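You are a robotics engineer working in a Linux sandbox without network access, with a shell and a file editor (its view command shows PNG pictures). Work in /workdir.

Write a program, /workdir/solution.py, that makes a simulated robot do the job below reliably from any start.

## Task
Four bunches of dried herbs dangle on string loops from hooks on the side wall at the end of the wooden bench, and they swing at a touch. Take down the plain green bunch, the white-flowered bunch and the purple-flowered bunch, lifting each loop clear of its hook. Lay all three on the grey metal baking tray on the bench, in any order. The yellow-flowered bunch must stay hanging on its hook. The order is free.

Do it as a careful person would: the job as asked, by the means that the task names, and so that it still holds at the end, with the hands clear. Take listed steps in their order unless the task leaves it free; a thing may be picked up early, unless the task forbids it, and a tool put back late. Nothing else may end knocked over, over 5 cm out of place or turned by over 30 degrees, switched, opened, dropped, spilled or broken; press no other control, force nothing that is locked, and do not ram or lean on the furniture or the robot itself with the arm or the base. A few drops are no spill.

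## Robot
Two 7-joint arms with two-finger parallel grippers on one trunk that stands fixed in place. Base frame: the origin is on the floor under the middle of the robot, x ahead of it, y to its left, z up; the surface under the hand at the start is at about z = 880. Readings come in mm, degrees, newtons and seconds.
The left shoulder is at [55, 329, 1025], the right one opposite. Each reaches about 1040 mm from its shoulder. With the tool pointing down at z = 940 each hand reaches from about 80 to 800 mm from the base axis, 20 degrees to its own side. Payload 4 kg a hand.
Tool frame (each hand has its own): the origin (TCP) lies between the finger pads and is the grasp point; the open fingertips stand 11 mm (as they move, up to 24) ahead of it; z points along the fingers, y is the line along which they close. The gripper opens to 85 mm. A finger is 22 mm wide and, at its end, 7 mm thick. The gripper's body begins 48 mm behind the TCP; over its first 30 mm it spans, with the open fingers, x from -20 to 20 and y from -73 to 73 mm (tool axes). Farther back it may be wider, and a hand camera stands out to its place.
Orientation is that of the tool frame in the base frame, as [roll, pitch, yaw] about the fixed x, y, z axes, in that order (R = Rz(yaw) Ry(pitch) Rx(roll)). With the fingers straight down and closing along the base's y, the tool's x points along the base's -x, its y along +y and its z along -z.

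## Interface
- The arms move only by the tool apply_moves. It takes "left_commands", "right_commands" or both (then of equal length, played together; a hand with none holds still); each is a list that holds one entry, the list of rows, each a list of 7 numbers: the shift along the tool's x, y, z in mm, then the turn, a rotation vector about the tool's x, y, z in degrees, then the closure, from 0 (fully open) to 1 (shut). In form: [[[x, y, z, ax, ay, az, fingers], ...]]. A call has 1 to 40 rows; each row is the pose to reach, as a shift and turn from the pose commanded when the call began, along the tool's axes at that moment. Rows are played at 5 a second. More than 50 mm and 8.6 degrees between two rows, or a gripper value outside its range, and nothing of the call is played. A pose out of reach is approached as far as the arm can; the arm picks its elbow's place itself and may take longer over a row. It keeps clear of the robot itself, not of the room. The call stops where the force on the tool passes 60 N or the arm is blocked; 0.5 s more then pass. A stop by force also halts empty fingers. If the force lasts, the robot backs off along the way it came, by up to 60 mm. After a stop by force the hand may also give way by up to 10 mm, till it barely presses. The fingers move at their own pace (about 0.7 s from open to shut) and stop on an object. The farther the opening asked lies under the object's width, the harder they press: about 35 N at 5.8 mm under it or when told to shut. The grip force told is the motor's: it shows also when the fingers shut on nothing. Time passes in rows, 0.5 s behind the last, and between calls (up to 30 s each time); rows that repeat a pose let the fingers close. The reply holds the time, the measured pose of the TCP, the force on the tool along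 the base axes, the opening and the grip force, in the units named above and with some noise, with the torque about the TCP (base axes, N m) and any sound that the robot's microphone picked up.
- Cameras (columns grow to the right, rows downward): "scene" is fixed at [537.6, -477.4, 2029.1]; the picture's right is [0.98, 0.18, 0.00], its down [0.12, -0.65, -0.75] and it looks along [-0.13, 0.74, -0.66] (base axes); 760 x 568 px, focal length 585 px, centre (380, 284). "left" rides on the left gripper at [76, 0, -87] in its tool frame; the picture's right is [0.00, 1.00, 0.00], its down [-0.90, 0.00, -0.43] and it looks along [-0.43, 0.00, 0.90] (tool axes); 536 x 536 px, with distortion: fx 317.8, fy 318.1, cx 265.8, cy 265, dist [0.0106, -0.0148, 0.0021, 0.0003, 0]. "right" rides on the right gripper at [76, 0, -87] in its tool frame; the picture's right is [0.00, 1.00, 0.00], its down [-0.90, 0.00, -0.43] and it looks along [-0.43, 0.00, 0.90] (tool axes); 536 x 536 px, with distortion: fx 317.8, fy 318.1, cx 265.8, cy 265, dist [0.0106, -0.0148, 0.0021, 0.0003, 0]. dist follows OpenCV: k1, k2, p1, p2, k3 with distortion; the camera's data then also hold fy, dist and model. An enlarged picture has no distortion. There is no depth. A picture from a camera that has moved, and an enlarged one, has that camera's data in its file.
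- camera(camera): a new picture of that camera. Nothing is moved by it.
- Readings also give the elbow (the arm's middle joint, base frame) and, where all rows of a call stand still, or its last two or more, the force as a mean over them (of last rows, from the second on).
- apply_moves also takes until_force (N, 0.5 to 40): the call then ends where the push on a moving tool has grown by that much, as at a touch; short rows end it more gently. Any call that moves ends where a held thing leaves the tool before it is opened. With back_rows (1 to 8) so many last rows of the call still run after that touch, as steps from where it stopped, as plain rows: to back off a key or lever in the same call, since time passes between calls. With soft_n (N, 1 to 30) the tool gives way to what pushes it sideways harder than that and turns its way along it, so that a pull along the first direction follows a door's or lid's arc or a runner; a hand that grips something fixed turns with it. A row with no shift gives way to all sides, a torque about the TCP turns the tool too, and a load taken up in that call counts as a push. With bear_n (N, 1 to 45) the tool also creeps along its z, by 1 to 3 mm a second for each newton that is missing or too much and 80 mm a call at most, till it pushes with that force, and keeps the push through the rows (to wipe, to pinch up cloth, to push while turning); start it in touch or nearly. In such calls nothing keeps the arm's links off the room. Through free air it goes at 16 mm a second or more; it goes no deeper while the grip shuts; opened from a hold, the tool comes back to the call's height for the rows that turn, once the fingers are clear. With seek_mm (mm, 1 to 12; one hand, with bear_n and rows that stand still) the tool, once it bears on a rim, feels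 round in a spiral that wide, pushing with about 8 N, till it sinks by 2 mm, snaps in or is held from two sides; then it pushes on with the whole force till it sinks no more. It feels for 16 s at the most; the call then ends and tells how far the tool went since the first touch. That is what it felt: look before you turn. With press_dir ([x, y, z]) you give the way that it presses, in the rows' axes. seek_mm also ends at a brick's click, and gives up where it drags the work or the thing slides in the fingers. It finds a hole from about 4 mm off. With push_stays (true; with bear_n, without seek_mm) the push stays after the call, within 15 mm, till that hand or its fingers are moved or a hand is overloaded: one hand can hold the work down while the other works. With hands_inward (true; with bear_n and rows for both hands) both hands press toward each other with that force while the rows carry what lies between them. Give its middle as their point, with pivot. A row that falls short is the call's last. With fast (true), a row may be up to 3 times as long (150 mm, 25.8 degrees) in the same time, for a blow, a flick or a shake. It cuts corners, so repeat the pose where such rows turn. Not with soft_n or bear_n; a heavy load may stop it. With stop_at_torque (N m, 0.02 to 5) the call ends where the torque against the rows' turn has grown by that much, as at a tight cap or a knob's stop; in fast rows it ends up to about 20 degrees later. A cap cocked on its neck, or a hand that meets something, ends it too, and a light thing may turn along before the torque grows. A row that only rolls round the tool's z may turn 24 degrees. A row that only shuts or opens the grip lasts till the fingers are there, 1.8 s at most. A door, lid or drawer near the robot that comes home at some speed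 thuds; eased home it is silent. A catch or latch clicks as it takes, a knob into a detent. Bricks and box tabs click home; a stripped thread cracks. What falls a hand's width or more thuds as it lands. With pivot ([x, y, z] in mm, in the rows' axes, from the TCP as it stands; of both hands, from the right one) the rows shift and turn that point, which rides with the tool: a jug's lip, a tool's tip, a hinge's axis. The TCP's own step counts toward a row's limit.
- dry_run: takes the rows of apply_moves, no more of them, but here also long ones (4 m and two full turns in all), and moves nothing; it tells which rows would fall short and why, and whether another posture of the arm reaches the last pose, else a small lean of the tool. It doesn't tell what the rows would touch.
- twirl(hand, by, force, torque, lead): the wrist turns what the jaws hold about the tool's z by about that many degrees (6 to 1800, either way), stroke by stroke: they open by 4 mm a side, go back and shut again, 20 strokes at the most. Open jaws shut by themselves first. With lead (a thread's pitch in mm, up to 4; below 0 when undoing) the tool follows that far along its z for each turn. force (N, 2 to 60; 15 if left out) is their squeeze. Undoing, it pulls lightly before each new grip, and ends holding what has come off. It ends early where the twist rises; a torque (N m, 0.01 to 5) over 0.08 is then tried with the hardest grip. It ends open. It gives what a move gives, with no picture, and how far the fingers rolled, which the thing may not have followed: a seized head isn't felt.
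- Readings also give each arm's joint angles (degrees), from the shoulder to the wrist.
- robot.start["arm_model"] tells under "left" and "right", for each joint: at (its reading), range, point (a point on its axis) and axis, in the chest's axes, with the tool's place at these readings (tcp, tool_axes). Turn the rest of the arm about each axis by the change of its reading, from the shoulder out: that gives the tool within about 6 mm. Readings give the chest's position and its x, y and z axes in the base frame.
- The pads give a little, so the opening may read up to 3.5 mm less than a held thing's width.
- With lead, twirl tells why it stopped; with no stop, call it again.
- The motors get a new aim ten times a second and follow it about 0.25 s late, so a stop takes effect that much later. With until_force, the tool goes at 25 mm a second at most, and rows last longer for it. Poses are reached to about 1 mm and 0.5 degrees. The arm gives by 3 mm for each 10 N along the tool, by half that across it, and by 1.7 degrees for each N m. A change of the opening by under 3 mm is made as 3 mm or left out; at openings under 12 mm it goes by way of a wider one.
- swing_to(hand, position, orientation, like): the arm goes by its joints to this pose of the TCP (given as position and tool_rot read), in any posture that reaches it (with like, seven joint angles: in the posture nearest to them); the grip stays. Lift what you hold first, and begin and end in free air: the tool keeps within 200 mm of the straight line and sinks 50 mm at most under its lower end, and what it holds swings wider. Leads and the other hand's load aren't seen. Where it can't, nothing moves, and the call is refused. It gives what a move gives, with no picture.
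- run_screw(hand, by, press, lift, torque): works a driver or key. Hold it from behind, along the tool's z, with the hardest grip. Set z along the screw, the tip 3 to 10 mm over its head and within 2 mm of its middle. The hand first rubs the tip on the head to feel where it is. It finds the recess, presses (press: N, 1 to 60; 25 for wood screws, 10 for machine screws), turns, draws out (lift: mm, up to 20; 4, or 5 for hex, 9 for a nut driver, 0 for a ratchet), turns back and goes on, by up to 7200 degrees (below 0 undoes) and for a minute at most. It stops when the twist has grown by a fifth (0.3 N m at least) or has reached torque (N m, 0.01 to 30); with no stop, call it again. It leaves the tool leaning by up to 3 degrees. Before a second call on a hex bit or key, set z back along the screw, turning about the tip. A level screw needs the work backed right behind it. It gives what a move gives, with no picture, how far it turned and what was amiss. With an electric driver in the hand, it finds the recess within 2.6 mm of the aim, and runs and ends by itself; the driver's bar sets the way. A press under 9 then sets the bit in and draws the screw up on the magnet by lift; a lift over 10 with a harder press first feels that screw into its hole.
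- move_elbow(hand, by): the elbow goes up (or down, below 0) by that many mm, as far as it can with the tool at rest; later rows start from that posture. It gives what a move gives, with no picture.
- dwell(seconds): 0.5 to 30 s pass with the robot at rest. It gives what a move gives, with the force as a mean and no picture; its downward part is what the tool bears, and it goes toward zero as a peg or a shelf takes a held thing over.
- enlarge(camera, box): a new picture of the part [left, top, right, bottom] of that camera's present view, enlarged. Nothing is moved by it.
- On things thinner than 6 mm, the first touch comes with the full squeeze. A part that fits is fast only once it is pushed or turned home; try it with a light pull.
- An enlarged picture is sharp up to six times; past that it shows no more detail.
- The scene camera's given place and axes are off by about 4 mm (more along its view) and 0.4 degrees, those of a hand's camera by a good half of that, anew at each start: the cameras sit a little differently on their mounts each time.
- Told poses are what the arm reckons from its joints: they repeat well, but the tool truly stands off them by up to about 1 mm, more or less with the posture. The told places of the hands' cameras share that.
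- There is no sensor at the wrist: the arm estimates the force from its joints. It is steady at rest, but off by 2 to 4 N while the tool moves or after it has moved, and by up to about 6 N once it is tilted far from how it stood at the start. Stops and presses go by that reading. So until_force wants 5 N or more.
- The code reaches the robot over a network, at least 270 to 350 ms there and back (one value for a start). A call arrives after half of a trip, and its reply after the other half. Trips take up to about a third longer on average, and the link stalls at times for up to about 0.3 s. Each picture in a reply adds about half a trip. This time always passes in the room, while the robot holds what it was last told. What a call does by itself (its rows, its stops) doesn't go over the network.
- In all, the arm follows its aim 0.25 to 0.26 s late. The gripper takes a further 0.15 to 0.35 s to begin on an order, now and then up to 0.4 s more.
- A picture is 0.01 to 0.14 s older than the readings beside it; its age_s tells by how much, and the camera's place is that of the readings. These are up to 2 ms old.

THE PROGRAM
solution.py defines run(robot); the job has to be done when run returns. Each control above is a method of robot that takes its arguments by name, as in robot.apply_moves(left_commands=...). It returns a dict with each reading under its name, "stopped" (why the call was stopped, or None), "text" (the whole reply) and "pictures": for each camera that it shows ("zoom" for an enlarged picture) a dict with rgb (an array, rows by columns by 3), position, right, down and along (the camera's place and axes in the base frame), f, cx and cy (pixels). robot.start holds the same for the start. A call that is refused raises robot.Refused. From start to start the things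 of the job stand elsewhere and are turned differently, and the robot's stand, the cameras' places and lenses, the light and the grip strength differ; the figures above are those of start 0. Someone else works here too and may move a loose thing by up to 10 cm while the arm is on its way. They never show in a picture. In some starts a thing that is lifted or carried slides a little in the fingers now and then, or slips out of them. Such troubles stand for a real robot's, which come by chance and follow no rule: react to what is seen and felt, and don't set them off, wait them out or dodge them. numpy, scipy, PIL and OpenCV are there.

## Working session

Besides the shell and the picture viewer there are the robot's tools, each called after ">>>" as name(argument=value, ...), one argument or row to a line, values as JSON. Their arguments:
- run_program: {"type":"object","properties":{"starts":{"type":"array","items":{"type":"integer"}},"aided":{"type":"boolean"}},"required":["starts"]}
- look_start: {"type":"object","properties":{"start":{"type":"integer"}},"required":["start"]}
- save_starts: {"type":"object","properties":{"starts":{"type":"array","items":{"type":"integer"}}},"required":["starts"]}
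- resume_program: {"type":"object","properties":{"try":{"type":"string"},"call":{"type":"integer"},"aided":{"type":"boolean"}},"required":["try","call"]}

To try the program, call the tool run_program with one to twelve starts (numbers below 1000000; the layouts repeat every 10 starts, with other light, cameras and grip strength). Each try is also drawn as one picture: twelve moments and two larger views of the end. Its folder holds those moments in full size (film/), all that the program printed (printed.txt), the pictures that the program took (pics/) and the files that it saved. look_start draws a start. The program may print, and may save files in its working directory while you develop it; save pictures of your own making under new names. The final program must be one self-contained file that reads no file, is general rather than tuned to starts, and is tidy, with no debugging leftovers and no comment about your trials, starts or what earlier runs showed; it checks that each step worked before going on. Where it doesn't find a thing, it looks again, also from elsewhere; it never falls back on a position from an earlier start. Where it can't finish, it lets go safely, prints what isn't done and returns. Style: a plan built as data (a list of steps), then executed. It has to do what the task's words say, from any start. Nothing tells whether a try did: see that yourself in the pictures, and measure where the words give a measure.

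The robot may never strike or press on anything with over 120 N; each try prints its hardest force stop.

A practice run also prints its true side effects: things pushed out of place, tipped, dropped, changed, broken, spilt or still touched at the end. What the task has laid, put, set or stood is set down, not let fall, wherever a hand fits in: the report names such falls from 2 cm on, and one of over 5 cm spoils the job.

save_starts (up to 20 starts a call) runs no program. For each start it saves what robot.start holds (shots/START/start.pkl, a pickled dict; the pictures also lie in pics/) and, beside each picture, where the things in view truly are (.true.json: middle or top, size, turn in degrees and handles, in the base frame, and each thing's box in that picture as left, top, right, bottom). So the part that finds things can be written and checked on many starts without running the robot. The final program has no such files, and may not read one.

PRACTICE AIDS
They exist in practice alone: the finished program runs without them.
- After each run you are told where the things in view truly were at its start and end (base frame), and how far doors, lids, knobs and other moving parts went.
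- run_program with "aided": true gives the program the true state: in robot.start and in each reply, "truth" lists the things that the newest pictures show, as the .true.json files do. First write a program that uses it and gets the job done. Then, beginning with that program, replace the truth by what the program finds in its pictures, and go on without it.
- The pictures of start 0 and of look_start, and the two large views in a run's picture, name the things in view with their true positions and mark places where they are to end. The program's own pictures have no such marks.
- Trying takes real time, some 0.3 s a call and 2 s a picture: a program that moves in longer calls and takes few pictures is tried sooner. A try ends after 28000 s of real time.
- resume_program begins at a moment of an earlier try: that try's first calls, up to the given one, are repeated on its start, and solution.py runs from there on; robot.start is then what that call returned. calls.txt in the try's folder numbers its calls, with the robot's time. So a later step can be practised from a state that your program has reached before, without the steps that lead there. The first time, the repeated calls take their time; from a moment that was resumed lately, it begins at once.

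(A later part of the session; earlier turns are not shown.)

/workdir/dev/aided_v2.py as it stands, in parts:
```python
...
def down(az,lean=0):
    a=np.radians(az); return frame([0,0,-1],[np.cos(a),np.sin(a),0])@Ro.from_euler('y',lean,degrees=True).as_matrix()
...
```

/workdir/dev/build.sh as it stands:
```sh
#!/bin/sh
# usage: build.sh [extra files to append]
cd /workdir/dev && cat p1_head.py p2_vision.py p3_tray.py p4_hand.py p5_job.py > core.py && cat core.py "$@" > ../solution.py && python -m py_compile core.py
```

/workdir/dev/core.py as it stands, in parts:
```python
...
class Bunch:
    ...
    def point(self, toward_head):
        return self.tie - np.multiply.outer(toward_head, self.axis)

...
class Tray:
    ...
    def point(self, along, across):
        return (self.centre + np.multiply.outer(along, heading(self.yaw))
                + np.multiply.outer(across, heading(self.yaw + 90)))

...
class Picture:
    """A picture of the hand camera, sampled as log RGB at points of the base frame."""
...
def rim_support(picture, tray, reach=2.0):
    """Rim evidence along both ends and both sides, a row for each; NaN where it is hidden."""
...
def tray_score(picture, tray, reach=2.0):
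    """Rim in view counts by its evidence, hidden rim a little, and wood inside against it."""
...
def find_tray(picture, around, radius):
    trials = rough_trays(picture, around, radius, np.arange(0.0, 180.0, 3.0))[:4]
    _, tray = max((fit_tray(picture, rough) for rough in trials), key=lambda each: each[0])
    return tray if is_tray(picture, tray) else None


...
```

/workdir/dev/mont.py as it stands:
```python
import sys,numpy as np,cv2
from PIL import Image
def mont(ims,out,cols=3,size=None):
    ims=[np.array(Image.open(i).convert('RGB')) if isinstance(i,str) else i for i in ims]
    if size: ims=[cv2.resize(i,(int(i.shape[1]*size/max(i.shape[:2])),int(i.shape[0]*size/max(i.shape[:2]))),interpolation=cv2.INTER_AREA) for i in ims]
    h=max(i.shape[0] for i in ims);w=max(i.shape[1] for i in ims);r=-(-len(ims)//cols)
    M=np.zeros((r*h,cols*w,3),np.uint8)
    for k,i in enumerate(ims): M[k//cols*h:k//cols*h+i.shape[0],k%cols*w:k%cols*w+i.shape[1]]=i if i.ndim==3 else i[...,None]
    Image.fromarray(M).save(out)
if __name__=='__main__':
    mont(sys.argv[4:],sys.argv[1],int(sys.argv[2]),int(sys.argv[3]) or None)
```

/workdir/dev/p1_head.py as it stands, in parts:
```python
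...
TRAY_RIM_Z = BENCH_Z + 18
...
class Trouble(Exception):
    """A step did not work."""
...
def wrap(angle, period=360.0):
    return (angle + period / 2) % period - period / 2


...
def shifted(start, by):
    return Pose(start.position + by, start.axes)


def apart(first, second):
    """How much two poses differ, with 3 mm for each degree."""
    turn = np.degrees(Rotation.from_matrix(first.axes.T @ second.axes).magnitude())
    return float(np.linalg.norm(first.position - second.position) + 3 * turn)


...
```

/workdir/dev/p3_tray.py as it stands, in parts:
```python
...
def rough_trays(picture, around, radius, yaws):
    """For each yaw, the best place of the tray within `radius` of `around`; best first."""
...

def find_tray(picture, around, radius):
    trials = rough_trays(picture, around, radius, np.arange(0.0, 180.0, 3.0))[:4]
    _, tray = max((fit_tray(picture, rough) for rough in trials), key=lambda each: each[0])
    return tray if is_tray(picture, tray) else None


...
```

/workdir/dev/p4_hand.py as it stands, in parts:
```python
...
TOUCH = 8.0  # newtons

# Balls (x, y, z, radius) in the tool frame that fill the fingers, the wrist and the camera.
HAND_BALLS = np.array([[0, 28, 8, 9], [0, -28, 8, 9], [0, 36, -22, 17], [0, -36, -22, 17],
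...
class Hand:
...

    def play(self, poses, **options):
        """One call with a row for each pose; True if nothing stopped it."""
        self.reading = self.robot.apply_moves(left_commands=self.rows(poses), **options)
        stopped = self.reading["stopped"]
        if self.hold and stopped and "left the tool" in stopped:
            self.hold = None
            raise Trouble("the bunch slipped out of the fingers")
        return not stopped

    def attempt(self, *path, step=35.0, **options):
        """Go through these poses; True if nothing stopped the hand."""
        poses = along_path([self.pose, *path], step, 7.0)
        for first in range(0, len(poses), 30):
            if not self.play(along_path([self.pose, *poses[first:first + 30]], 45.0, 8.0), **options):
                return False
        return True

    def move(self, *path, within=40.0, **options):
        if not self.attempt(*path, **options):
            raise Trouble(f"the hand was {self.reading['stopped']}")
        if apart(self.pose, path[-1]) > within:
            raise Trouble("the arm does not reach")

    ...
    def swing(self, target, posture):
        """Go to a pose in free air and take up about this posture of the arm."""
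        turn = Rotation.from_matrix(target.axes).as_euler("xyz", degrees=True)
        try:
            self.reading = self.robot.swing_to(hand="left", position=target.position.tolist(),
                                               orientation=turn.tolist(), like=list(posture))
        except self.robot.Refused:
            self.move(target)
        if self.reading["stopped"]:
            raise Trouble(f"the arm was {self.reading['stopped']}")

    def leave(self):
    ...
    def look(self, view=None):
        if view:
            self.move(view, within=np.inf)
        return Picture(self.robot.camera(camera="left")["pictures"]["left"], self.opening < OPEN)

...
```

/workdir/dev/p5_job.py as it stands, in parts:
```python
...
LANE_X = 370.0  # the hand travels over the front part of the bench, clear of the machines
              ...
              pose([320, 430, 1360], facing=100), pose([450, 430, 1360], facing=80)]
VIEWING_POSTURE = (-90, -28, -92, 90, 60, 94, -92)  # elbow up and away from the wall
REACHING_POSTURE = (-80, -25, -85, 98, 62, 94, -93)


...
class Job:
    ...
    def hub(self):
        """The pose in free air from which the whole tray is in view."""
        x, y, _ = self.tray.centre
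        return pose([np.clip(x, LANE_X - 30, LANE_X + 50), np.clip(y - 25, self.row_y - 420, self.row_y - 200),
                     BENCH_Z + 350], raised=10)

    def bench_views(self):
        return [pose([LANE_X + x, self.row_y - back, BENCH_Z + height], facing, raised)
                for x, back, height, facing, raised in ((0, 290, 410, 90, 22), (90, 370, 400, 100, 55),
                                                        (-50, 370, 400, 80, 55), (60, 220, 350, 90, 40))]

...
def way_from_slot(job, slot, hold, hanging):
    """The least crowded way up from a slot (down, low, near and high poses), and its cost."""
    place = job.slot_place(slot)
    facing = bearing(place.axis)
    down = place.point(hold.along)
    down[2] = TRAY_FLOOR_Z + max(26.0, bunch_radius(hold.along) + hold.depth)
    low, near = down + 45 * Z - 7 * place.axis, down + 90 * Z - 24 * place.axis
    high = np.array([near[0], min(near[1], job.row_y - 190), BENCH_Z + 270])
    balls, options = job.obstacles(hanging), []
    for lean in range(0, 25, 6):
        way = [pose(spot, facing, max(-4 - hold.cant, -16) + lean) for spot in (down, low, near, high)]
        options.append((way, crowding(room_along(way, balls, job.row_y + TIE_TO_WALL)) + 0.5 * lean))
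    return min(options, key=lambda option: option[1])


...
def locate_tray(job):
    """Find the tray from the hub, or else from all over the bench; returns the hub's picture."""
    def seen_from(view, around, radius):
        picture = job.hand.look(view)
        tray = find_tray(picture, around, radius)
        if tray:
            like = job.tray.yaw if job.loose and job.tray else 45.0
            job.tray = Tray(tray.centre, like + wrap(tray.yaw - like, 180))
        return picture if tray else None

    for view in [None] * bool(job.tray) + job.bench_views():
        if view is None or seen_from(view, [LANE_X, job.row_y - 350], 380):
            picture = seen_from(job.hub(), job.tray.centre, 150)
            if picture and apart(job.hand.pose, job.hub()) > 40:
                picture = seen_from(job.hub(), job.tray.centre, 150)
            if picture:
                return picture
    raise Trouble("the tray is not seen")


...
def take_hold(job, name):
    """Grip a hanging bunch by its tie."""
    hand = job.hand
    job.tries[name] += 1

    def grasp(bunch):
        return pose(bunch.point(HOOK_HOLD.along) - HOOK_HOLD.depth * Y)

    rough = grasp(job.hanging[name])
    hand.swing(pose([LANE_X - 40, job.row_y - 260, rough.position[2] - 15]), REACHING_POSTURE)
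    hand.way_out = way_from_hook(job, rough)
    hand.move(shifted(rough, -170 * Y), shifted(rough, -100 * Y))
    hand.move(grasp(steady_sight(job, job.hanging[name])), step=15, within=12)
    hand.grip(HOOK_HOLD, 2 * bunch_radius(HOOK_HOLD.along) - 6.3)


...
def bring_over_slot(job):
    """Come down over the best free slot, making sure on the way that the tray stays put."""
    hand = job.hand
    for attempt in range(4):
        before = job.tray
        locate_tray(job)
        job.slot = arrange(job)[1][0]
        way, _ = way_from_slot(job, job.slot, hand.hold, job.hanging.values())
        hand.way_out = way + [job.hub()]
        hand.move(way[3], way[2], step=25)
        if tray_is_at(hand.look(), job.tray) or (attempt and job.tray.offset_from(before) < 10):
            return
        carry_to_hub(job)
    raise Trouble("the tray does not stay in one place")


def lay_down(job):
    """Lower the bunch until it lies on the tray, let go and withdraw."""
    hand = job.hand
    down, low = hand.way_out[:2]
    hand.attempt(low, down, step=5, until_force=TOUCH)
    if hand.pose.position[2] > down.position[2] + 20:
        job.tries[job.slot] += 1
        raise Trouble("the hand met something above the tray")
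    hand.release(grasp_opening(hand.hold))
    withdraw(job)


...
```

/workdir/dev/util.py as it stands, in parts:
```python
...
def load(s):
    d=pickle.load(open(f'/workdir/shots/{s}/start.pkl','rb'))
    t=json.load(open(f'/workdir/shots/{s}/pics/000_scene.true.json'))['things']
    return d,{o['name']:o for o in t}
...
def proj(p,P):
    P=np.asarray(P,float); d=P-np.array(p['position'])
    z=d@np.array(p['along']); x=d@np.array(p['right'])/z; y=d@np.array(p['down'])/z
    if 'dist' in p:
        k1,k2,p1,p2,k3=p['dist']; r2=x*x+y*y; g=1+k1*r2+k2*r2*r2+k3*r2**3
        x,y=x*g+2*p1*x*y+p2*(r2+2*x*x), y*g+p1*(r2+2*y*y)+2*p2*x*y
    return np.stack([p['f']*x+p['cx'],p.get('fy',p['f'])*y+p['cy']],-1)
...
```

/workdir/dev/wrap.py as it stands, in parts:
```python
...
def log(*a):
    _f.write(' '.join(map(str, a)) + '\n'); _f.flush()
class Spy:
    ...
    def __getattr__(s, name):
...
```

```bash
cd /workdir && n=$(grep -n FAILED runs/007_start4/log.txt | head -1 | cut -d: -f1); sed -n "$((n-26)),$((n+16))p" runs/007_start4/log.txt | cut -c1-210; echo; grep -E "pic|^[a-z]" runs/007_start9/log.txt | tr '\n' ' ' | sed 's/  */ /g; s/, /,/g' | cut -c1-2600
```

```text
   apply 57.4 [298, 588, 914] F [0, 0, 1] w 49.1 0.1 q [-63, 16, -21, 116, 10, 47, -51] [106, 437, 1429] 
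   apply 61.2 [340, 480, 1230] F [0, -1, 0] w 49.1 0.1 q [-51, 0, -31, 73, 9, 103, -68] [53, 332, 1445] 
   apply 63.0 [340, 480, 1230] F [0, -1, 0] w 85.1 0.2 q [-51, 0, -31, 73, 9, 102, -68] [53, 332, 1445] 
check_laid ()
   apply 64.1 [340, 480, 1230] F [0, -1, 0] w 85.1 0.0 q [-50, 0, -31, 73, 10, 103, -68] [54, 331, 1446] 
   pic 7 yarrow:[298, 589, 906]/88/97 [296.0, 510.0] 88.0
   => [296. 511.] 88 slot 0 [([298.0, 595.0, 899.0], [0.03, 1.0, -0.0], 0)] cpu 3.0
take_hold ('purple',)
   swing 71.1 [330, 419, 1353] F [0, -1, 1] w 85.1 0.1 q [-82, -31, -85, 98, 59, 89, -94] [18, 111, 1382] 
   apply 73.2 [400, 570, 1367] F [0, -1, 0] w 85.1 0.4 q [-108, -24, -90, 96, 68, 69, -97] [105, 157, 1406] 
   pic 8 yarrow:[298, 589, 906]/88/97 [296.0, 510.0] 88.0
   apply 76.0 [400, 670, 1366] F [0, 0, 1] w 85.1 0.2 q [-124, -21, -92, 97, 73, 55, -99] [141, 188, 1413] 
   apply 78.8 [400, 670, 1366] F [0, 0, 1] w 24.5 20.8 q [-124, -21, -92, 97, 73, 55, -99] [141, 188, 1413] 
unhook ('purple',)
   apply 80.7 [399, 670, 1394] F [0, 0, 0] w 24.5 20.8 q [-123, -19, -92, 93, 72, 58, -94] [130, 200, 1419] 
   apply 86.9 [371, 546, 1395] F [1, 0, 0] w 24.5 20.5 q [-95, -22, -82, 95, 68, 75, -92] [66, 161, 1411] 
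carry_to_hub ()
   apply 90.6 [340, 479, 1230] F [0, 0, 0] w 24.5 20.2 q [-122, -4, -93, 72, 4, 101, -60] [70, 291, 1444] 
bring_over_slot ()
   apply 91.7 [340, 479, 1230] F [0, 0, -1] w 24.5 20.1 q [-124, -4, -93, 72, 3, 102, -59] [73, 288, 1444] 
   pic 9 yarrow:[298, 589, 906]/88/97 oregano:[339, 482, 1221]/90/80 [296.0, 510.0] 88.0
   apply 96.0 [356, 561, 1002] F [-1, 0, 0] w 24.5 21.0 q [-174, -26, -109, 98, -26, 77, -24] [247, 299, 1400] 
   pic 10 yarrow:[298, 589, 906]/88/97 oregano:[355, 561, 995]/95/88 [296.0, 510.0] 88.0
   => [295. 511.] 88 slot -1 [([298.0, 595.0, 899.0], [0.03, 1.0, -0.0], 0)] cpu 0.6
lay_down ()
   apply 100.5 [357, 580, 937] F [0, 0, 2] w 24.5 19.8 q [-175, -53, -84, 103, -53, 91, 4] [401, 292, 1268] 
   FAILED
carry_to_hub ()
   apply 103.9 [339, 478, 1229] F [0, 0, 0] w 24.5 20.1 q [-134, -27, -63, 73, -22, 107, -28] [191, 180, 1396] 
bring_over_slot ()
   apply 105.0 [340, 480, 1230] F [-1, 0, 0] w 24.5 19.8 q [-135, -26, -65, 72, -22, 107, -28] [192, 186, 1397] 
   pic 11 yarrow:[302, 586, 900]/89/98 oregano:[340, 482, 1222]/89/74 [296.0, 510.0] 88.0
   apply 109.6 [237, 564, 1003] F [0, 0, 0] w 24.5 19.9 q [-156, -9, -92, 113, -9, 64, -13] [122, 290, 1439] 
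   pic 12 yarrow:[302, 586, 900]/89/98 oregano:[236, 565, 995]/81/81 [296.0, 510.0] 88.0
   => [295. 511.] 88 slot 1 [([298.0, 595.0, 899.0], [0.03, 1.0, -0.0], 0)] cpu 0.5
lay_down ()
   apply 114.8 [242, 588, 923] F [0, 0, 2] w 24.5 19.0 q [-175, -38, -85, 120, -43, 67, 27] [327, 296, 1349] 
   apply 116.7 [242, 588, 923] F [0, 0, 2] w 48.8 0.1 q [-175, -38, -85, 120, -43, 67, 27] [327, 296, 1349] 
   apply 120.6 [340, 480, 1229] F [0, 0, 0] w 48.8 0.0 q [-138, -30, -61, 73, -26, 110, -22] [219, 178, 1384] 
   apply 122.5 [340, 480, 1230] F [0, 0, 0] w 85.1 0.1 q [-138, -30, -60, 73, -26, 110, -22] [218, 177, 1383] 
check_laid ()
   apply 123.5 [340, 480, 1230] F [0, 0, 0] w 85.1 0.0 q [-138, -30, -60, 73, -26, 110, -22] [219, 178, 1383] 
   pic 13 yarrow:[302, 586, 900]/89/98 oregano:[241, 588, 900]/76/98 [296.0, 510.0] 88.0

leave_start () survey_hooks () pic 0 [365.0,303.0] -92.0 pic 1 [365.0,303.0] -92.0 survey_bench () pic 2 [365.0,303.0] -92.0 pic 3 [365.0,303.0] -92.0 take_hold ('white',) pic 4 [365.0,303.0] -92.0 unhook ('white',) carry_to_hub () bring_over_slot () pic 5 yarrow:[364,360,1227]/90/75 [365.0,303.0] -92.0 pic 6 yarrow:[375,341,1001]/-2/84 [365.0,303.0] -92.0 pic 7 yarrow:[340,356,1230]/90/47 [365.0,303.0] -92.0 pic 8 yarrow:[366,348,1004]/87/67 [365.0,303.0] -92.0 lay_down () check_laid () pic 9 yarrow:[361,379,900]/84/98 [365.0,303.0] -92.0 take_hold ('purple',) pic 10 yarrow:[361,379,900]/84/98 [365.0,303.0] -92.0 unhook ('purple',) carry_to_hub () bring_over_slot () pic 11 yarrow:[361,379,900]/84/98 oregano:[364,366,1222]/89/80 [365.0,303.0] -92.0 pic 12 yarrow:[361,379,900]/84/98 oregano:[424,356,994]/95/93 [365.0,303.0] -92.0 lay_down () check_laid () pic 13 yarrow:[361,379,900]/84/98 oregano:[422,380,903]/95/98 [365.0,303.0] -92.0 take_hold ('green',)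 pic 14 yarrow:[361,379,900]/84/98 oregano:[422,380,903]/95/98 [365.0,303.0] -92.0 unhook ('green',) carry_to_hub () bring_over_slot () pic 15 mint:[364,356,1223]/87/69 yarrow:[361,379,900]/84/98 oregano:[422,380,903]/95/98 [365.0,303.0] -92.0 pic 16 mint:[304,348,998]/77/72 yarrow:[361,379,900]/84/98 oregano:[422,380,903]/95/98 [365.0,303.0] -92.0 pic 17 mint:[364,353,1224]/86/53 yarrow:[361,379,900]/84/98 oregano:[422,380,903]/95/98 [365.0,303.0] -92.0 pic 18 mint:[304,347,998]/78/71 yarrow:[360,377,900]/86/98 oregano:[422,379,902]/95/98 [365.0,302.0] -92.0 lay_down () check_laid () pic 19 mint:[307,370,900]/83/98 yarrow:[363,376,900]/89/98 oregano:[424,376,900]/100/98 [364.0,300.0] -91.0 survey_hooks () pic 20 mint:[307,370,900]/83/98 yarrow:[363,376,900]/89/98 oregano:[424,376,900]/100/98 [364.0,300.0] -91.0 pic 21 mint:[307,370,900]/83/98 yarrow:[363,376,900]/89/98 oregano:[424,376,900]/100/98 [364.0,300.0] -91.0 survey_bench () pic 22 mint:[307,370,900]/83/98 yarrow:[363,376,900]/89/98 oregano:[424,376,900]/100/98 [364.0,300.0] -91.0 withdraw () let_go () 
```

```bash
cd /workdir/dev && cat > t_ov.py <<'E'
from util import *
from mont import mont
import sys
from core import *
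np.set_printoptions(suppress=True,precision=2,linewidth=220); warnings.simplefilter('ignore')
ims=[]
for a in sys.argv[1:]:
    n,i=a.split(':'); r=pickle.load(open(f'../runs/{n}/rec.pkl','rb'))[int(i)]
    t=r['truth']['tray']; tt=Tray(np.r_[t['centre'][:2],898.],t['yaw']); p=Picture(r['pic'],r['width']<80)
    f=find_tray(p,tt.centre,150); im=r['pic']['rgb'].copy()
    for tr,c in ((tt,(0,255,255)),(f,(255,0,255))):
        if tr is None: continue
        print(a,tr.centre,round(tr.yaw),round(tray_score(p,tr),2),np.nanmean(rim_support(p,tr,6.),1),np.isfinite(rim_support(p,tr,6.)).mean(1))
        P=tr.point(np.array([-170,170,170,-170.]),np.array([-130,-130,130,130.]))
        for u,v in zip(P,np.roll(P,1,0)):
            for uv in proj(r['pic'],np.linspace(u,v,25)): cv2.circle(im,tuple(int(x) for x in uv),1,c,-1)
    ims.append(im)
mont(ims,'a.png',3)
E
python t_ov.py 007_start9:5 007_start9:16 007_start9:22
```

```text
007_start9:5 [365. 303. 898.] -92 0.36 [0.56  nan 0.14 0.82] [1.   0.   0.7  0.67]
007_start9:5 [324.79 343.34 898.  ] -2 0.35 [0.04 0.9  0.08 0.46] [1.   0.9  0.03 1.  ]
007_start9:16 [365. 303. 898.] -92 0.17 [ nan  nan 0.19 0.38] [0.   0.   0.47 0.17]
007_start9:22 [364. 300. 898.] -91 0.57 [0.7  0.44 0.3  0.79] [1. 1. 1. 1.]
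007_start9:22 [363.54 300.01 898.  ] 89 0.59 [0.44 0.7  0.78 0.36] [1. 1. 1. 1.]
```

View /workdir/dev/a.png

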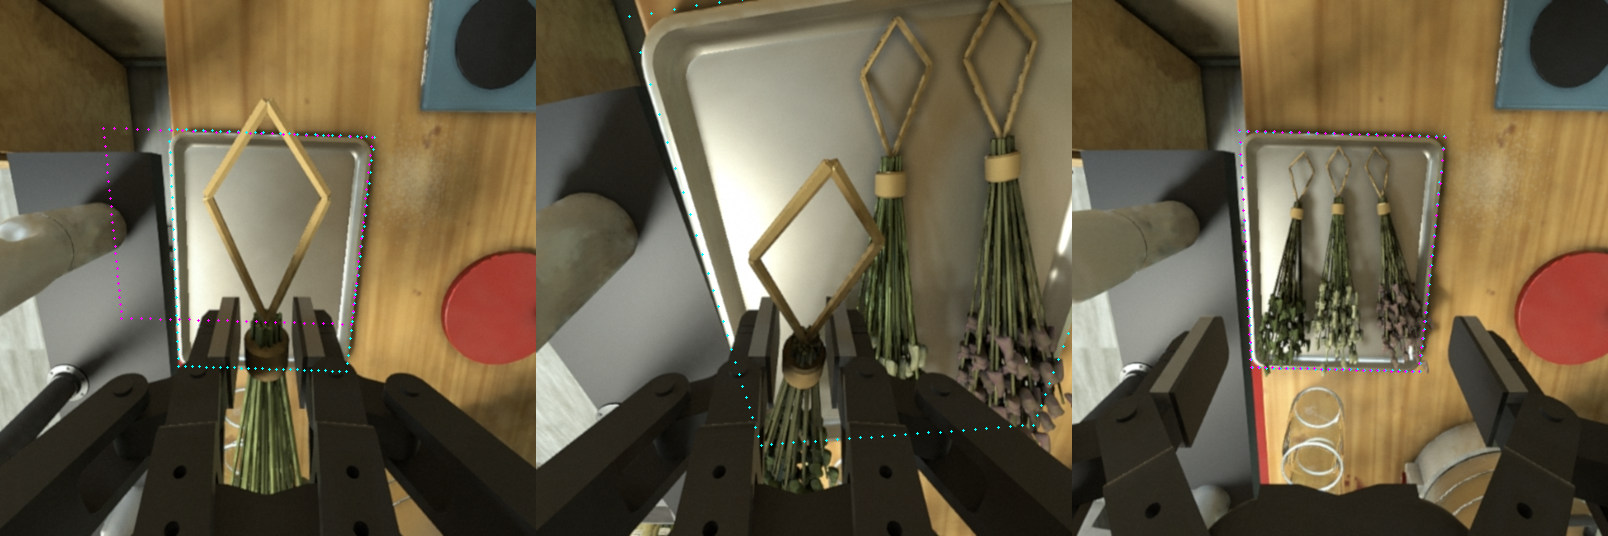

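```bash
cd /workdir/dev && python - <<'E'
def rep(f,*pairs):
    s=open(f).read()
    for a,b in zip(pairs[::2],pairs[1::2]):
        assert s.count(a)==1,(f,a,s.count(a))
        s=s.replace(a,b)
    open(f,'w').write(s)
open('rep.py','w').write('''def rep(f,*pairs):
    s=open(f).read()
    for a,b in zip(pairs[::2],pairs[1::2]):
        assert s.count(a)==1,(f,a,s.count(a))
        s=s.replace(a,b)
    open(f,'w').write(s)
''')
rep('p3_tray.py','''def find_tray(picture, around, radius):
    trials = rough_trays(picture, around, radius, np.arange(0.0, 180.0, 3.0))[:4]''','''def find_tray(picture, like, radius, turn):
    """The tray within this distance and this turn of `like`, or None."""
    trials = rough_trays(picture, like.centre, radius, like.yaw + np.arange(-turn, turn, 3.0))[:4]''')
rep('p4_hand.py','''    def play(self, poses, **options):
        """One call with a row for each pose; True if nothing stopped it."""
        self.reading = self.robot.apply_moves(left_commands=self.rows(poses), **options)
        stopped = self.reading["stopped"]
        if self.hold and stopped and "left the tool" in stopped:
            self.hold = None
            raise Trouble("the bunch slipped out of the fingers")
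        return not stopped
''','''    def went_through(self, reading):
        """Take in the reply to a move; True if nothing stopped it."""
        self.reading = reading
        if self.hold and "left the tool" in (reading["stopped"] or ""):
            self.hold = None
            raise Trouble("the bunch slipped out of the fingers")
        return not reading["stopped"]

    def play(self, poses, **options):
        return self.went_through(self.robot.apply_moves(left_commands=self.rows(poses), **options))
''','''            self.reading = self.robot.swing_to(hand="left", position=target.position.tolist(),
                                               orientation=turn.tolist(), like=list(posture))
        except self.robot.Refused:
            self.move(target)
        if self.reading["stopped"]:
            raise Trouble(f"the arm was {self.reading['stopped']}")
''','''            if not self.went_through(self.robot.swing_to(hand="left", position=target.position.tolist(),
                                                         orientation=turn.tolist(), like=list(posture))):
                raise Trouble(f"the arm was {self.reading['stopped']}")
        except self.robot.Refused:
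            self.move(target)

    def untwist(self):
        """With the hand at rest, turn the upper arm so that no joint meets its end on the way down."""
        if abs(self.reading["left_joint angles"][2] - DOWNWARD_POSTURE[2]) > 35:
            self.swing(self.pose, DOWNWARD_POSTURE)
''','''# Balls (x, y, z''','''# Joint angles. At the hooks the elbow is turned away from the wall.
VIEWING_POSTURE = (-90, -28, -92, 90, 60, 94, -92)
REACHING_POSTURE = (-80, -25, -85, 98, 62, 94, -93)
DOWNWARD_POSTURE = (-25, 0, -10, 73, 10, 103, -75)

# Balls (x, y, z''')
rep('p5_job.py','''VIEWING_POSTURE = (-90, -28, -92, 90, 60, 94, -92)  # elbow up and away from the wall
REACHING_POSTURE = (-80, -25, -85, 98, 62, 94, -93)
''','',
'''    high = np.array([near[0], min(near[1], job''','''    high = np.array([down[0], min(down[1], job''',
'''    def seen_from(view, around, radius):
        picture = job.hand.look(view)
        tray = find_tray(picture, around, radius)
        if tray:
            like = job.tray.yaw if job.loose and job.tray else 45.0
            job.tray = Tray(tray.centre, like + wrap(tray.yaw - like, 180))
        return picture if tray else None

    for view in [None] * bool(job.tray) + job.bench_views():
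        if view is None or seen_from(view, [LANE_X, job.row_y - 350], 380):
            picture = seen_from(job.hub(), job.tray.centre, 150)
            if picture and apart(job.hand.pose, job.hub()) > 40:
                picture = seen_from(job.hub(), job.tray.centre, 150)
            if picture:
                return picture
    raise Trouble("the tray is not seen")
''','''    hand = job.hand
    anywhere = Tray(np.array([LANE_X, job.row_y - 350, TRAY_RIM_Z]), 45.0)
    for view in job.bench_views():
        if job.tray:
            picture = hand.look(job.hub())
            tray = find_tray(picture, job.tray, 150, 36 if hand.hold else 90)
            if tray:
                job.tray = tray
                hand.untwist()
                return picture
        job.tray = find_tray(hand.look(view), anywhere, 380, 90) or job.tray
    raise Trouble("the tray is not seen")
''',
'''        hand.move(way[3], way[2], step=25)
''','''        near, high = way[2:]
        hand.move(high, shifted(near, (high.position - near.position) / 2), step=25)
''',
'''    down, low = hand.way_out[:2]
    hand.attempt(low, down, step=5, until_force=TOUCH)''','''    down, low, near = hand.way_out[:3]
    hand.attempt(near, low, down, step=5, until_force=TOUCH)''',
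'"the hand met something above the tray"','"the hand does not get down to the tray"')
E
sed -i 's/find_tray(p,tt.centre,150)/find_tray(p,tt,150,36 if r["width"]<80 else 90)/' t_ov.py
cat > drop.py <<'E'


# ======== practice harness: lets go of a bunch somewhere on its way, to exercise the recovery
_Spy = Spy
class Spy(_Spy):
    def __init__(s, r):
        super().__init__(r)
        s.rng = np.random.default_rng(int(abs(r.start['pictures']['scene']['position'][0]) * 10) + SEED)
        s.left = None; s.armed = False; s.count = 0
    def apply_moves(s, **kw):
        call = super().__getattr__('apply_moves')
        rows = np.array(kw['left_commands'][0])
        if s.step == 'take_hold': s.armed = True
        if s.step == 'unhook' and s.armed:
            s.armed = False; s.count += 1
            s.left = s.rng.uniform(*(SPAN if s.last['left_position'][0] > 255 else (max(SPAN[0], 270), max(SPAN[1], 300)))) if s.count <= 3 else None
        if s.step == 'lay_down': s.left = None
        if s.left is not None and s.step in ('unhook', 'carry_to_hub', 'bring_over_slot'):
            d = np.cumsum(np.linalg.norm(np.diff(np.vstack([np.zeros(3), rows[:, :3]]), axis=0), axis=1))
            if d[-1] < s.left: s.left -= d[-1]
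            else:
                k = int(np.searchsorted(d, s.left)); s.left = None
                rows = np.vstack([rows[:k + 1], rows[k], rows[k]]); rows[max(k - 2, 0):, 6] = 0.45
                log('   DROP'); t = call(left_commands=[rows.tolist()]); t['stopped'] = 'the held thing left the tool'
                return t
        return call(**kw)
SEED = 0; SPAN = (70, 520)
E
./build.sh wrap.py drop.py
cat > show.py <<'E'
import sys,re
for d in sys.argv[1:]:
    L=open(f'/workdir/runs/{d}/log.txt').read().split('\n'); print('==',d); step='';pic=''
    for l in L:
        if l and not l.startswith(' '): step=l.split(' ')[0]; 
        if l.startswith('   pic'): pic=l
        sq=lambda x: re.sub(r'\.0\b','',x.strip()).replace(', ',',')
        if 'DROP' in l or 'FAILED' in l: print(step,l.strip())
        elif '=>' in l and step=='survey_bench' and ':[' in pic: print('  T',sq(pic)); print('  S',sq(l))
        elif 'stopped' in l: print('  ',step,sq(l)[:170])
        elif l.startswith('pick_up'): print('pick_up')
E
```

```text
(no output)
```

>>> run_program(
  starts=[9,1,7],
  aided=true,
)

```text
start 9: the program ran to its end; ended at 548 s after 189 calls; force stops 0; side effects: mint bunch was dropped, not set down; yarrow bunch was dropped, not set down; oregano bunch was dropped, not set down; picture: runs/008_start9/film.png
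truly, at the start (base frame, mm): dried mint bunch middle [190.0, 780.0, 1295.0], turned 0.0 degrees; baking tray middle [365.0, 303.0, 889.0], turned -92.0 degrees; dried yarrow bunch middle [320.0, 780.0, 1295.0], turned 0.0 degrees; dried oregano bunch middle [450.0, 780.0, 1295.0], turned 0.0 degrees; dried tansy bunch middle [580.0, 780.0, 1295.0], turned 0.0 degrees; pitter plunger middle [400.0, -390.0, 1045.0], slid to -0.0 (shut 0.0, open 36.0); cherry pitter middle [407.0, -390.0, 942.0], turned -90.0 degrees; cherry middle [329.0, -284.0, 894.0], turned -6.0 degrees; cherry middle [342.0, -268.0, 894.0], turned 86.0 degrees; cherry middle [316.0, -269.0, 894.0], turned -103.0 degrees; cherry middle [328.0, -252.0, 894.0], turned 176.0 degrees; cherry saucer middle [330.0, -270.0, 888.0], turned -90.0 degrees; jar steriliser lid middle [618.0, -100.0, 1104.0], turned to -0.0 degrees (shut 0.0, open 92.0); washed jar middle [330.0, -50.0, 939.0], turned -90.0 degrees; jar steriliser switch middle [474.0, -72.0, 914.0], turned to -12.0 degrees (shut -12.0, open 12.0); jar steriliser middle [621.0, -100.0, 985.0], turned -90.0 degrees
truly, at the end (base frame, mm): dried mint bunch middle [627.0, 352.0, 916.0], turned 30.0 degrees; baking tray middle [365.0, 303.0, 889.0], turned -92.0 degrees; dried yarrow bunch middle [454.0, 185.0, 916.0], turned 16.0 degrees; dried oregano bunch middle [363.0, 303.0, 913.0], turned -15.0 degrees; dried tansy bunch middle [580.0, 780.0, 1295.0], turned 0.0 degrees; pitter plunger middle [400.0, -390.0, 1045.0], slid to -0.0 (shut 0.0, open 36.0); cherry pitter middle [407.0, -390.0, 942.0], turned -90.0 degrees; cherry middle [329.0, -284.0, 894.0], turned -6.0 degrees; cherry middle [342.0, -268.0, 894.0], turned 86.0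 degrees; cherry middle [316.0, -269.0, 894.0], turned -103.0 degrees; cherry middle [328.0, -252.0, 894.0], turned 176.0 degrees; cherry saucer middle [330.0, -270.0, 888.0], turned -90.0 degrees; jar steriliser lid middle [618.0, -100.0, 1104.0], turned to -0.0 degrees (shut 0.0, open 92.0); washed jar middle [330.0, -50.0, 939.0], turned -90.0 degrees; jar steriliser switch middle [474.0, -72.0, 914.0], turned to -12.0 degrees (shut -12.0, open 12.0); seamer lever middle [670.0, 541.0, 1218.0], turned to -0.0 degrees (shut 0.0, open 85.0)
truly, parts that move: pitter plunger slides from 0 (shut) to 36 (open) mm: -0 at the start, -0 to -0 on the way, -0 at the end; jar steriliser lid turns from 0 (shut) to 92 (open) degrees: -0 at the start, -0 to -0 on the way, -0 at the end; jar steriliser switch turns from -12 (shut) to 12 (open) degrees: -12 at the start, -12 to -12 on the way, -12 at the end; seamer lever turns from 0 (shut) to 85 (open) degrees: -0 at the start, -0 to -0 on the way, -0 at the end; capper lever turns from 0 (shut) to 85 (open) degrees: -0 at the start, -0 to -0 on the way, -0 at the end; capper ram slides from 0 (shut) to 35 (open) mm: 0 at the start, 0 to 0 on the way, 0 at the end; seamer ram slides from 0 (shut) to 40 (open) mm: 0 at the start, 0 to 0 on the way, 0 at the end; seamer crank turns from 0 (shut) to 360 (open) degrees: -0 at the start, -0 to -0 on the way, -0 at the end
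carry_to_hub: the bunch slipped out of the fingers
unhook: the bunch slipped out of the fingers
carry_to_hub: the bunch slipped out of the fingers
carry_to_hub: the bunch slipped out of the fingers
Not done: only 1 of 3 bunches are seen on the tray

start 1: the program ran to its end; ended at 305 s after 98 calls; force stops 0; side effects: oregano bunch on the floor; oregano bunch was dropped, not set down; yarrow bunch was dropped, not set down; mint bunch was dropped, not set down; picture: runs/008_start1/film.png
truly, at the start (base frame, mm): dried mint bunch middle [190.0, 680.0, 1295.0], turned 0.0 degrees; baking tray middle [361.0, 325.0, 889.0], turned 98.0 degrees; dried yarrow bunch middle [320.0, 680.0, 1295.0], turned 0.0 degrees; dried oregano bunch middle [450.0, 680.0, 1295.0], turned 0.0 degrees; dried tansy bunch middle [580.0, 680.0, 1295.0], turned 0.0 degrees; pitter plunger middle [400.0, -490.0, 1045.0], slid to -0.0 (shut 0.0, open 36.0); cherry middle [342.0, -368.0, 894.0], turned 86.0 degrees; cherry middle [328.0, -352.0, 894.0], turned 176.0 degrees; cherry middle [329.0, -384.0, 894.0], turned -6.0 degrees; cherry middle [316.0, -369.0, 894.0], turned -103.0 degrees; cherry saucer middle [330.0, -370.0, 888.0], turned -90.0 degrees; cherry pitter middle [407.0, -490.0, 942.0], turned -90.0 degrees; washed jar middle [330.0, -150.0, 939.0], turned -90.0 degrees; jar steriliser lid middle [618.0, -200.0, 1104.0], turned to -0.0 degrees (shut 0.0, open 92.0); jar steriliser switch middle [474.0, -172.0, 914.0], turned to -12.0 degrees (shut -12.0, open 12.0); seamer ram middle [640.0, 531.0, 1060.0], slid to 0.0 (shut 0.0, open 40.0)
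truly, at the end (base frame, mm): dried mint bunch middle [495.0, 142.0, 932.0], turned 11.0 degrees; baking tray middle [361.0, 325.0, 889.0], turned 98.0 degrees; dried yarrow bunch middle [266.0, 126.0, 927.0], turned -16.0 degrees; dried oregano bunch middle [-51.0, 568.0, 29.0], turned -153.0 degrees; dried tansy bunch middle [580.0, 680.0, 1295.0], turned 0.0 degrees; pitter plunger middle [400.0, -490.0, 1045.0], slid to -0.0 (shut 0.0, open 36.0); cherry middle [342.0, -368.0, 894.0], turned 86.0 degrees; cherry middle [328.0, -352.0, 894.0], turned 176.0 degrees; cherry middle [329.0, -384.0, 894.0], turned -6.0 degrees; cherry middle [316.0, -369.0, 894.0], turned -103.0 degrees; cherry saucer middle [330.0, -370.0, 888.0], turned -90.0 degrees; cherry pitter middle [407.0, -490.0, 942.0], turned -90.0 degrees; washed jar middle [330.0, -150.0, 939.0], turned -90.0 degrees; jar steriliser lid middle [618.0, -200.0, 1104.0], turned to -0.0 degrees (shut 0.0, open 92.0); jar steriliser switch middle [474.0, -172.0, 914.0], turned to -12.0 degrees (shut -12.0, open 12.0); jar steriliser middle [621.0, -200.0, 985.0], turned -90.0 degrees
truly, parts that move: pitter plunger slides from 0 (shut) to 36 (open) mm: -0 at the start, -0 to -0 on the way, -0 at the end; jar steriliser lid turns from 0 (shut) to 92 (open) degrees: -0 at the start, -0 to -0 on the way, -0 at the end; jar steriliser switch turns from -12 (shut) to 12 (open) degrees: -12 at the start, -12 to -12 on the way, -12 at the end; seamer ram slides from 0 (shut) to 40 (open) mm: 0 at the start, 0 to 0 on the way, 0 at the end; seamer lever turns from 0 (shut) to 85 (open) degrees: -0 at the start, -0 to -0 on the way, -0 at the end
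carry_to_hub: the bunch slipped out of the fingers
carry_to_hub: the bunch slipped out of the fingers
solution.py:281: RuntimeWarning: All-NaN slice encountered
  red = np.nan_to_num(red - np.nanmedian(red))
carry_to_hub: the bunch slipped out of the fingers
Not done: only 0 of 3 bunches are seen on the tray

start 7: the program ran to its end; ended at 692 s after 303 calls; force stops 0; side effects: oregano bunch was dropped, not set down; mint bunch was dropped, not set down; yarrow bunch was dropped, not set down; picture: runs/008_start7/film.png
truly, at the start (base frame, mm): dried mint bunch middle [140.0, 680.0, 1295.0], turned 0.0 degrees; baking tray middle [328.0, 467.0, 889.0], turned -84.0 degrees; dried yarrow bunch middle [270.0, 680.0, 1295.0], turned 0.0 degrees; dried oregano bunch middle [400.0, 680.0, 1295.0], turned 0.0 degrees; dried tansy bunch middle [530.0, 680.0, 1295.0], turned 0.0 degrees; pitter plunger middle [350.0, -490.0, 1045.0], slid to -0.0 (shut 0.0, open 36.0); jar steriliser lid middle [568.0, -200.0, 1104.0], turned to -0.0 degrees (shut 0.0, open 92.0); cherry middle [292.0, -368.0, 894.0], turned 86.0 degrees; cherry pitter middle [357.0, -490.0, 942.0], turned -90.0 degrees; cherry middle [278.0, -352.0, 894.0], turned 176.0 degrees; cherry middle [279.0, -384.0, 894.0], turned -6.0 degrees; cherry middle [266.0, -369.0, 894.0], turned -103.0 degrees; cherry saucer middle [280.0, -370.0, 888.0], turned -90.0 degrees; jar steriliser switch middle [424.0, -172.0, 914.0], turned to -12.0 degrees (shut -12.0, open 12.0); washed jar middle [280.0, -150.0, 939.0], turned -90.0 degrees; jar steriliser middle [571.0, -200.0, 985.0], turned -90.0 degrees
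truly, at the end (base frame, mm): dried mint bunch middle [267.0, 458.0, 913.0], turned -164.0 degrees; baking tray middle [328.0, 467.0, 889.0], turned -84.0 degrees; dried yarrow bunch middle [342.0, 475.0, 913.0], turned 171.0 degrees; dried oregano bunch middle [403.0, 475.0, 909.0], turned -169.0 degrees; dried tansy bunch middle [530.0, 680.0, 1295.0], turned 0.0 degrees; pitter plunger middle [350.0, -490.0, 1045.0], slid to -0.0 (shut 0.0, open 36.0); jar steriliser lid middle [568.0, -200.0, 1104.0], turned to -0.0 degrees (shut 0.0, open 92.0); cherry middle [292.0, -368.0, 894.0], turned 86.0 degrees; cherry pitter middle [357.0, -490.0, 942.0], turned -90.0 degrees; cherry middle [278.0, -352.0, 894.0], turned 176.0 degrees; cherry middle [279.0, -384.0, 894.0], turned -6.0 degrees; cherry middle [266.0, -369.0, 894.0], turned -103.0 degrees; cherry saucer middle [280.0, -370.0, 888.0], turned -90.0 degrees; jar steriliser switch middle [424.0, -172.0, 914.0], turned to -12.0 degrees (shut -12.0, open 12.0); seamer lever middle [620.0, 512.0, 1218.0], turned to -0.0 degrees (shut 0.0, open 85.0); washed jar middle [280.0, -150.0, 939.0], turned -90.0 degrees
truly, parts that move: pitter plunger slides from 0 (shut) to 36 (open) mm: -0 at the start, -0 to -0 on the way, -0 at the end; jar steriliser lid turns from 0 (shut) to 92 (open) degrees: -0 at the start, -0 to -0 on the way, -0 at the end; jar steriliser switch turns from -12 (shut) to 12 (open) degrees: -12 at the start, -12 to -12 on the way, -12 at the end; seamer lever turns from 0 (shut) to 85 (open) degrees: -0 at the start, -0 to -0 on the way, -0 at the end; seamer ram slides from 0 (shut) to 40 (open) mm: 0 at the start, 0 to 0 on the way, 0 at the end; seamer crank turns from 0 (shut) to 360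 (open) degrees: -0 at the start, -0 to -0 on the way, -0 at the end
unhook: the bunch slipped out of the fingers
pick_up: the hand cannot get at the fallen bunch
bring_over_slot: the bunch slipped out of the fingers
carry_to_hub: the bunch slipped out of the fingers
Done: three bunches lie on the tray and the yellow one still hangs.
```

```bash
cd /workdir/dev && python show.py 008_start9 008_start1 008_start7
```

```text
== 008_start9
carry_to_hub DROP
carry_to_hub FAILED
  T pic 11 yarrow:[480,123,910]/-70/94 [365,303] -92
  S => [364. 302.] 88 slot 0 [] cpu 27.4
   unhook apply 133.7 [449,718,1394] F [0,0,2] w 17.5 0 q [-145,-24,-105,84,67,51,-92] [198,217,1406] stopped in row 12 (left hand): the held thing left the tool; the comma heard: 
unhook FAILED
  T pic 22 yarrow:[480,123,910]/-70/94 oregano:[572,428,903]/-58/95 [365,303] -92
  S => [364. 302.] 88 slot 0 [([573,424,907],[0.55,-0.67,-0.5],None)] cpu 28.5
pick_up
carry_to_hub DROP
carry_to_hub FAILED
  T pic 33 yarrow:[481,123,910]/-70/94 oregano:[573,486,913]/-67/92 [365,303] -92
  S => [364. 302.] 88 slot 0 [([577,484,917],[-0.18,-0.74,0.65],None)] cpu 25
pick_up
  T pic 42 yarrow:[472,116,910]/-75/94 oregano:[366,374,907]/88/95 [365,303] -92
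  S => [364. 303.] 88 slot 0 [([365,375,909],[0.02,1,-0],0)] cpu 21.4
carry_to_hub DROP
carry_to_hub FAILED
  T pic 53 mint:[658,287,914]/-65/92 yarrow:[472,116,910]/-75/94 oregano:[366,374,907]/88/95 [365,303] -92
  S => [364. 302.] 88 slot 0 [([365,374,907],[0.03,1,0.02],0)] cpu 26.3
== 008_start1
carry_to_hub DROP
carry_to_hub FAILED
  T pic 11 yarrow:[240,59,929]/-111/88 [361,325] 98
  S => [359. 321.] 98 slot 0 [] cpu 28.3
carry_to_hub DROP
carry_to_hub FAILED
  T pic 19 yarrow:[240,59,929]/-111/88 oregano:[-96,623,23]/129/95 [361,325] 98
  S => [360. 321.] 98 slot 0 [] cpu 28.5
carry_to_hub DROP
carry_to_hub FAILED
  T pic 27 mint:[523,76,938]/-67/85 yarrow:[240,59,929]/-111/88 oregano:[-96,623,23]/129/95 [361,325] 98
  S => [360. 321.] 98 slot 0 [] cpu 29.8
== 008_start7
unhook DROP
unhook FAILED
  T pic 14 yarrow:[231,273,911]/-96/94 [328,467] -84
  S => [328. 466.] 96 slot 0 [([234,270,922],[-0.15,-0.97,-0.2],None)] cpu 30.9
pick_up
pick_up FAILED
  T pic 24 yarrow:[231,273,911]/-96/94 [328,467] -84
  S => [329. 466.] 96 slot 0 [([233,269,920],[-0.18,-0.92,-0.35],None)] cpu 27.5
pick_up
   lay_down apply 282.1 [320,540,923] F [0,-1,2] w 22 15.1 q [49,27,74,133,17,29,-89] [198,185,1395] stopped in row 6 (left hand): the force on the tool changed by as much
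  T pic 29 yarrow:[323,545,907]/101/95 [328,467] -84
  S => [328. 467.] 96 slot 0 [([322,548,899],[-0.2,0.98,-0],0)] cpu 4.1
bring_over_slot DROP
bring_over_slot FAILED
  T pic 41 yarrow:[334,549,907]/88/95 oregano:[467,509,905]/125/95 [328,467] -84
  S => [329. 467.] 96 slot -1 [([336,551,911],[0.04,0.99,-0.12],0),([463,509,911],[-0.51,0.7,-0.5],None)] cpu 27.5
pick_up
   lay_down apply 469.3 [378,545,927] F [-1,0,2] w 22.7 21.9 q [-31,17,-1,109,5,51,-75] [165,401,1426] stopped in row 5 (left hand): the force on the tool changed by as much
  T pic 46 yarrow:[331,549,907]/88/95 oregano:[378,548,900]/101/98 [328,467] -84
  S => [328. 467.] 96 slot -1 [([332,552,899],[0.02,1,-0],0),([379,551,899],[-0.19,0.98,0],-1)] cpu 4.3
carry_to_hub DROP
carry_to_hub FAILED
  T pic 57 mint:[502,429,903]/-82/95 yarrow:[331,549,907]/88/95 oregano:[383,545,900]/101/98 [328,467] -84
  S => [328. 467.] 96 slot -1 [([383,548,906],[-0.17,0.98,-0.04],-1),([333,551,910],[0.04,1,-0.07],0),([501,424,908],[0,-0.95,0.3],None)] cpu 30.5
pick_up
  T pic 64 mint:[263,530,907]/93/95 yarrow:[338,546,907]/93/95 oregano:[386,544,900]/104/98 [328,467] -84
  S => [328. 466.] 96 slot 1 [([338,549,899],[-0.1,0.99,0],0),([386,546,899],[-0.24,0.97,-0],-1),([263,533,899],[-0.02,1,0.04],1)] cpu 3.8
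```

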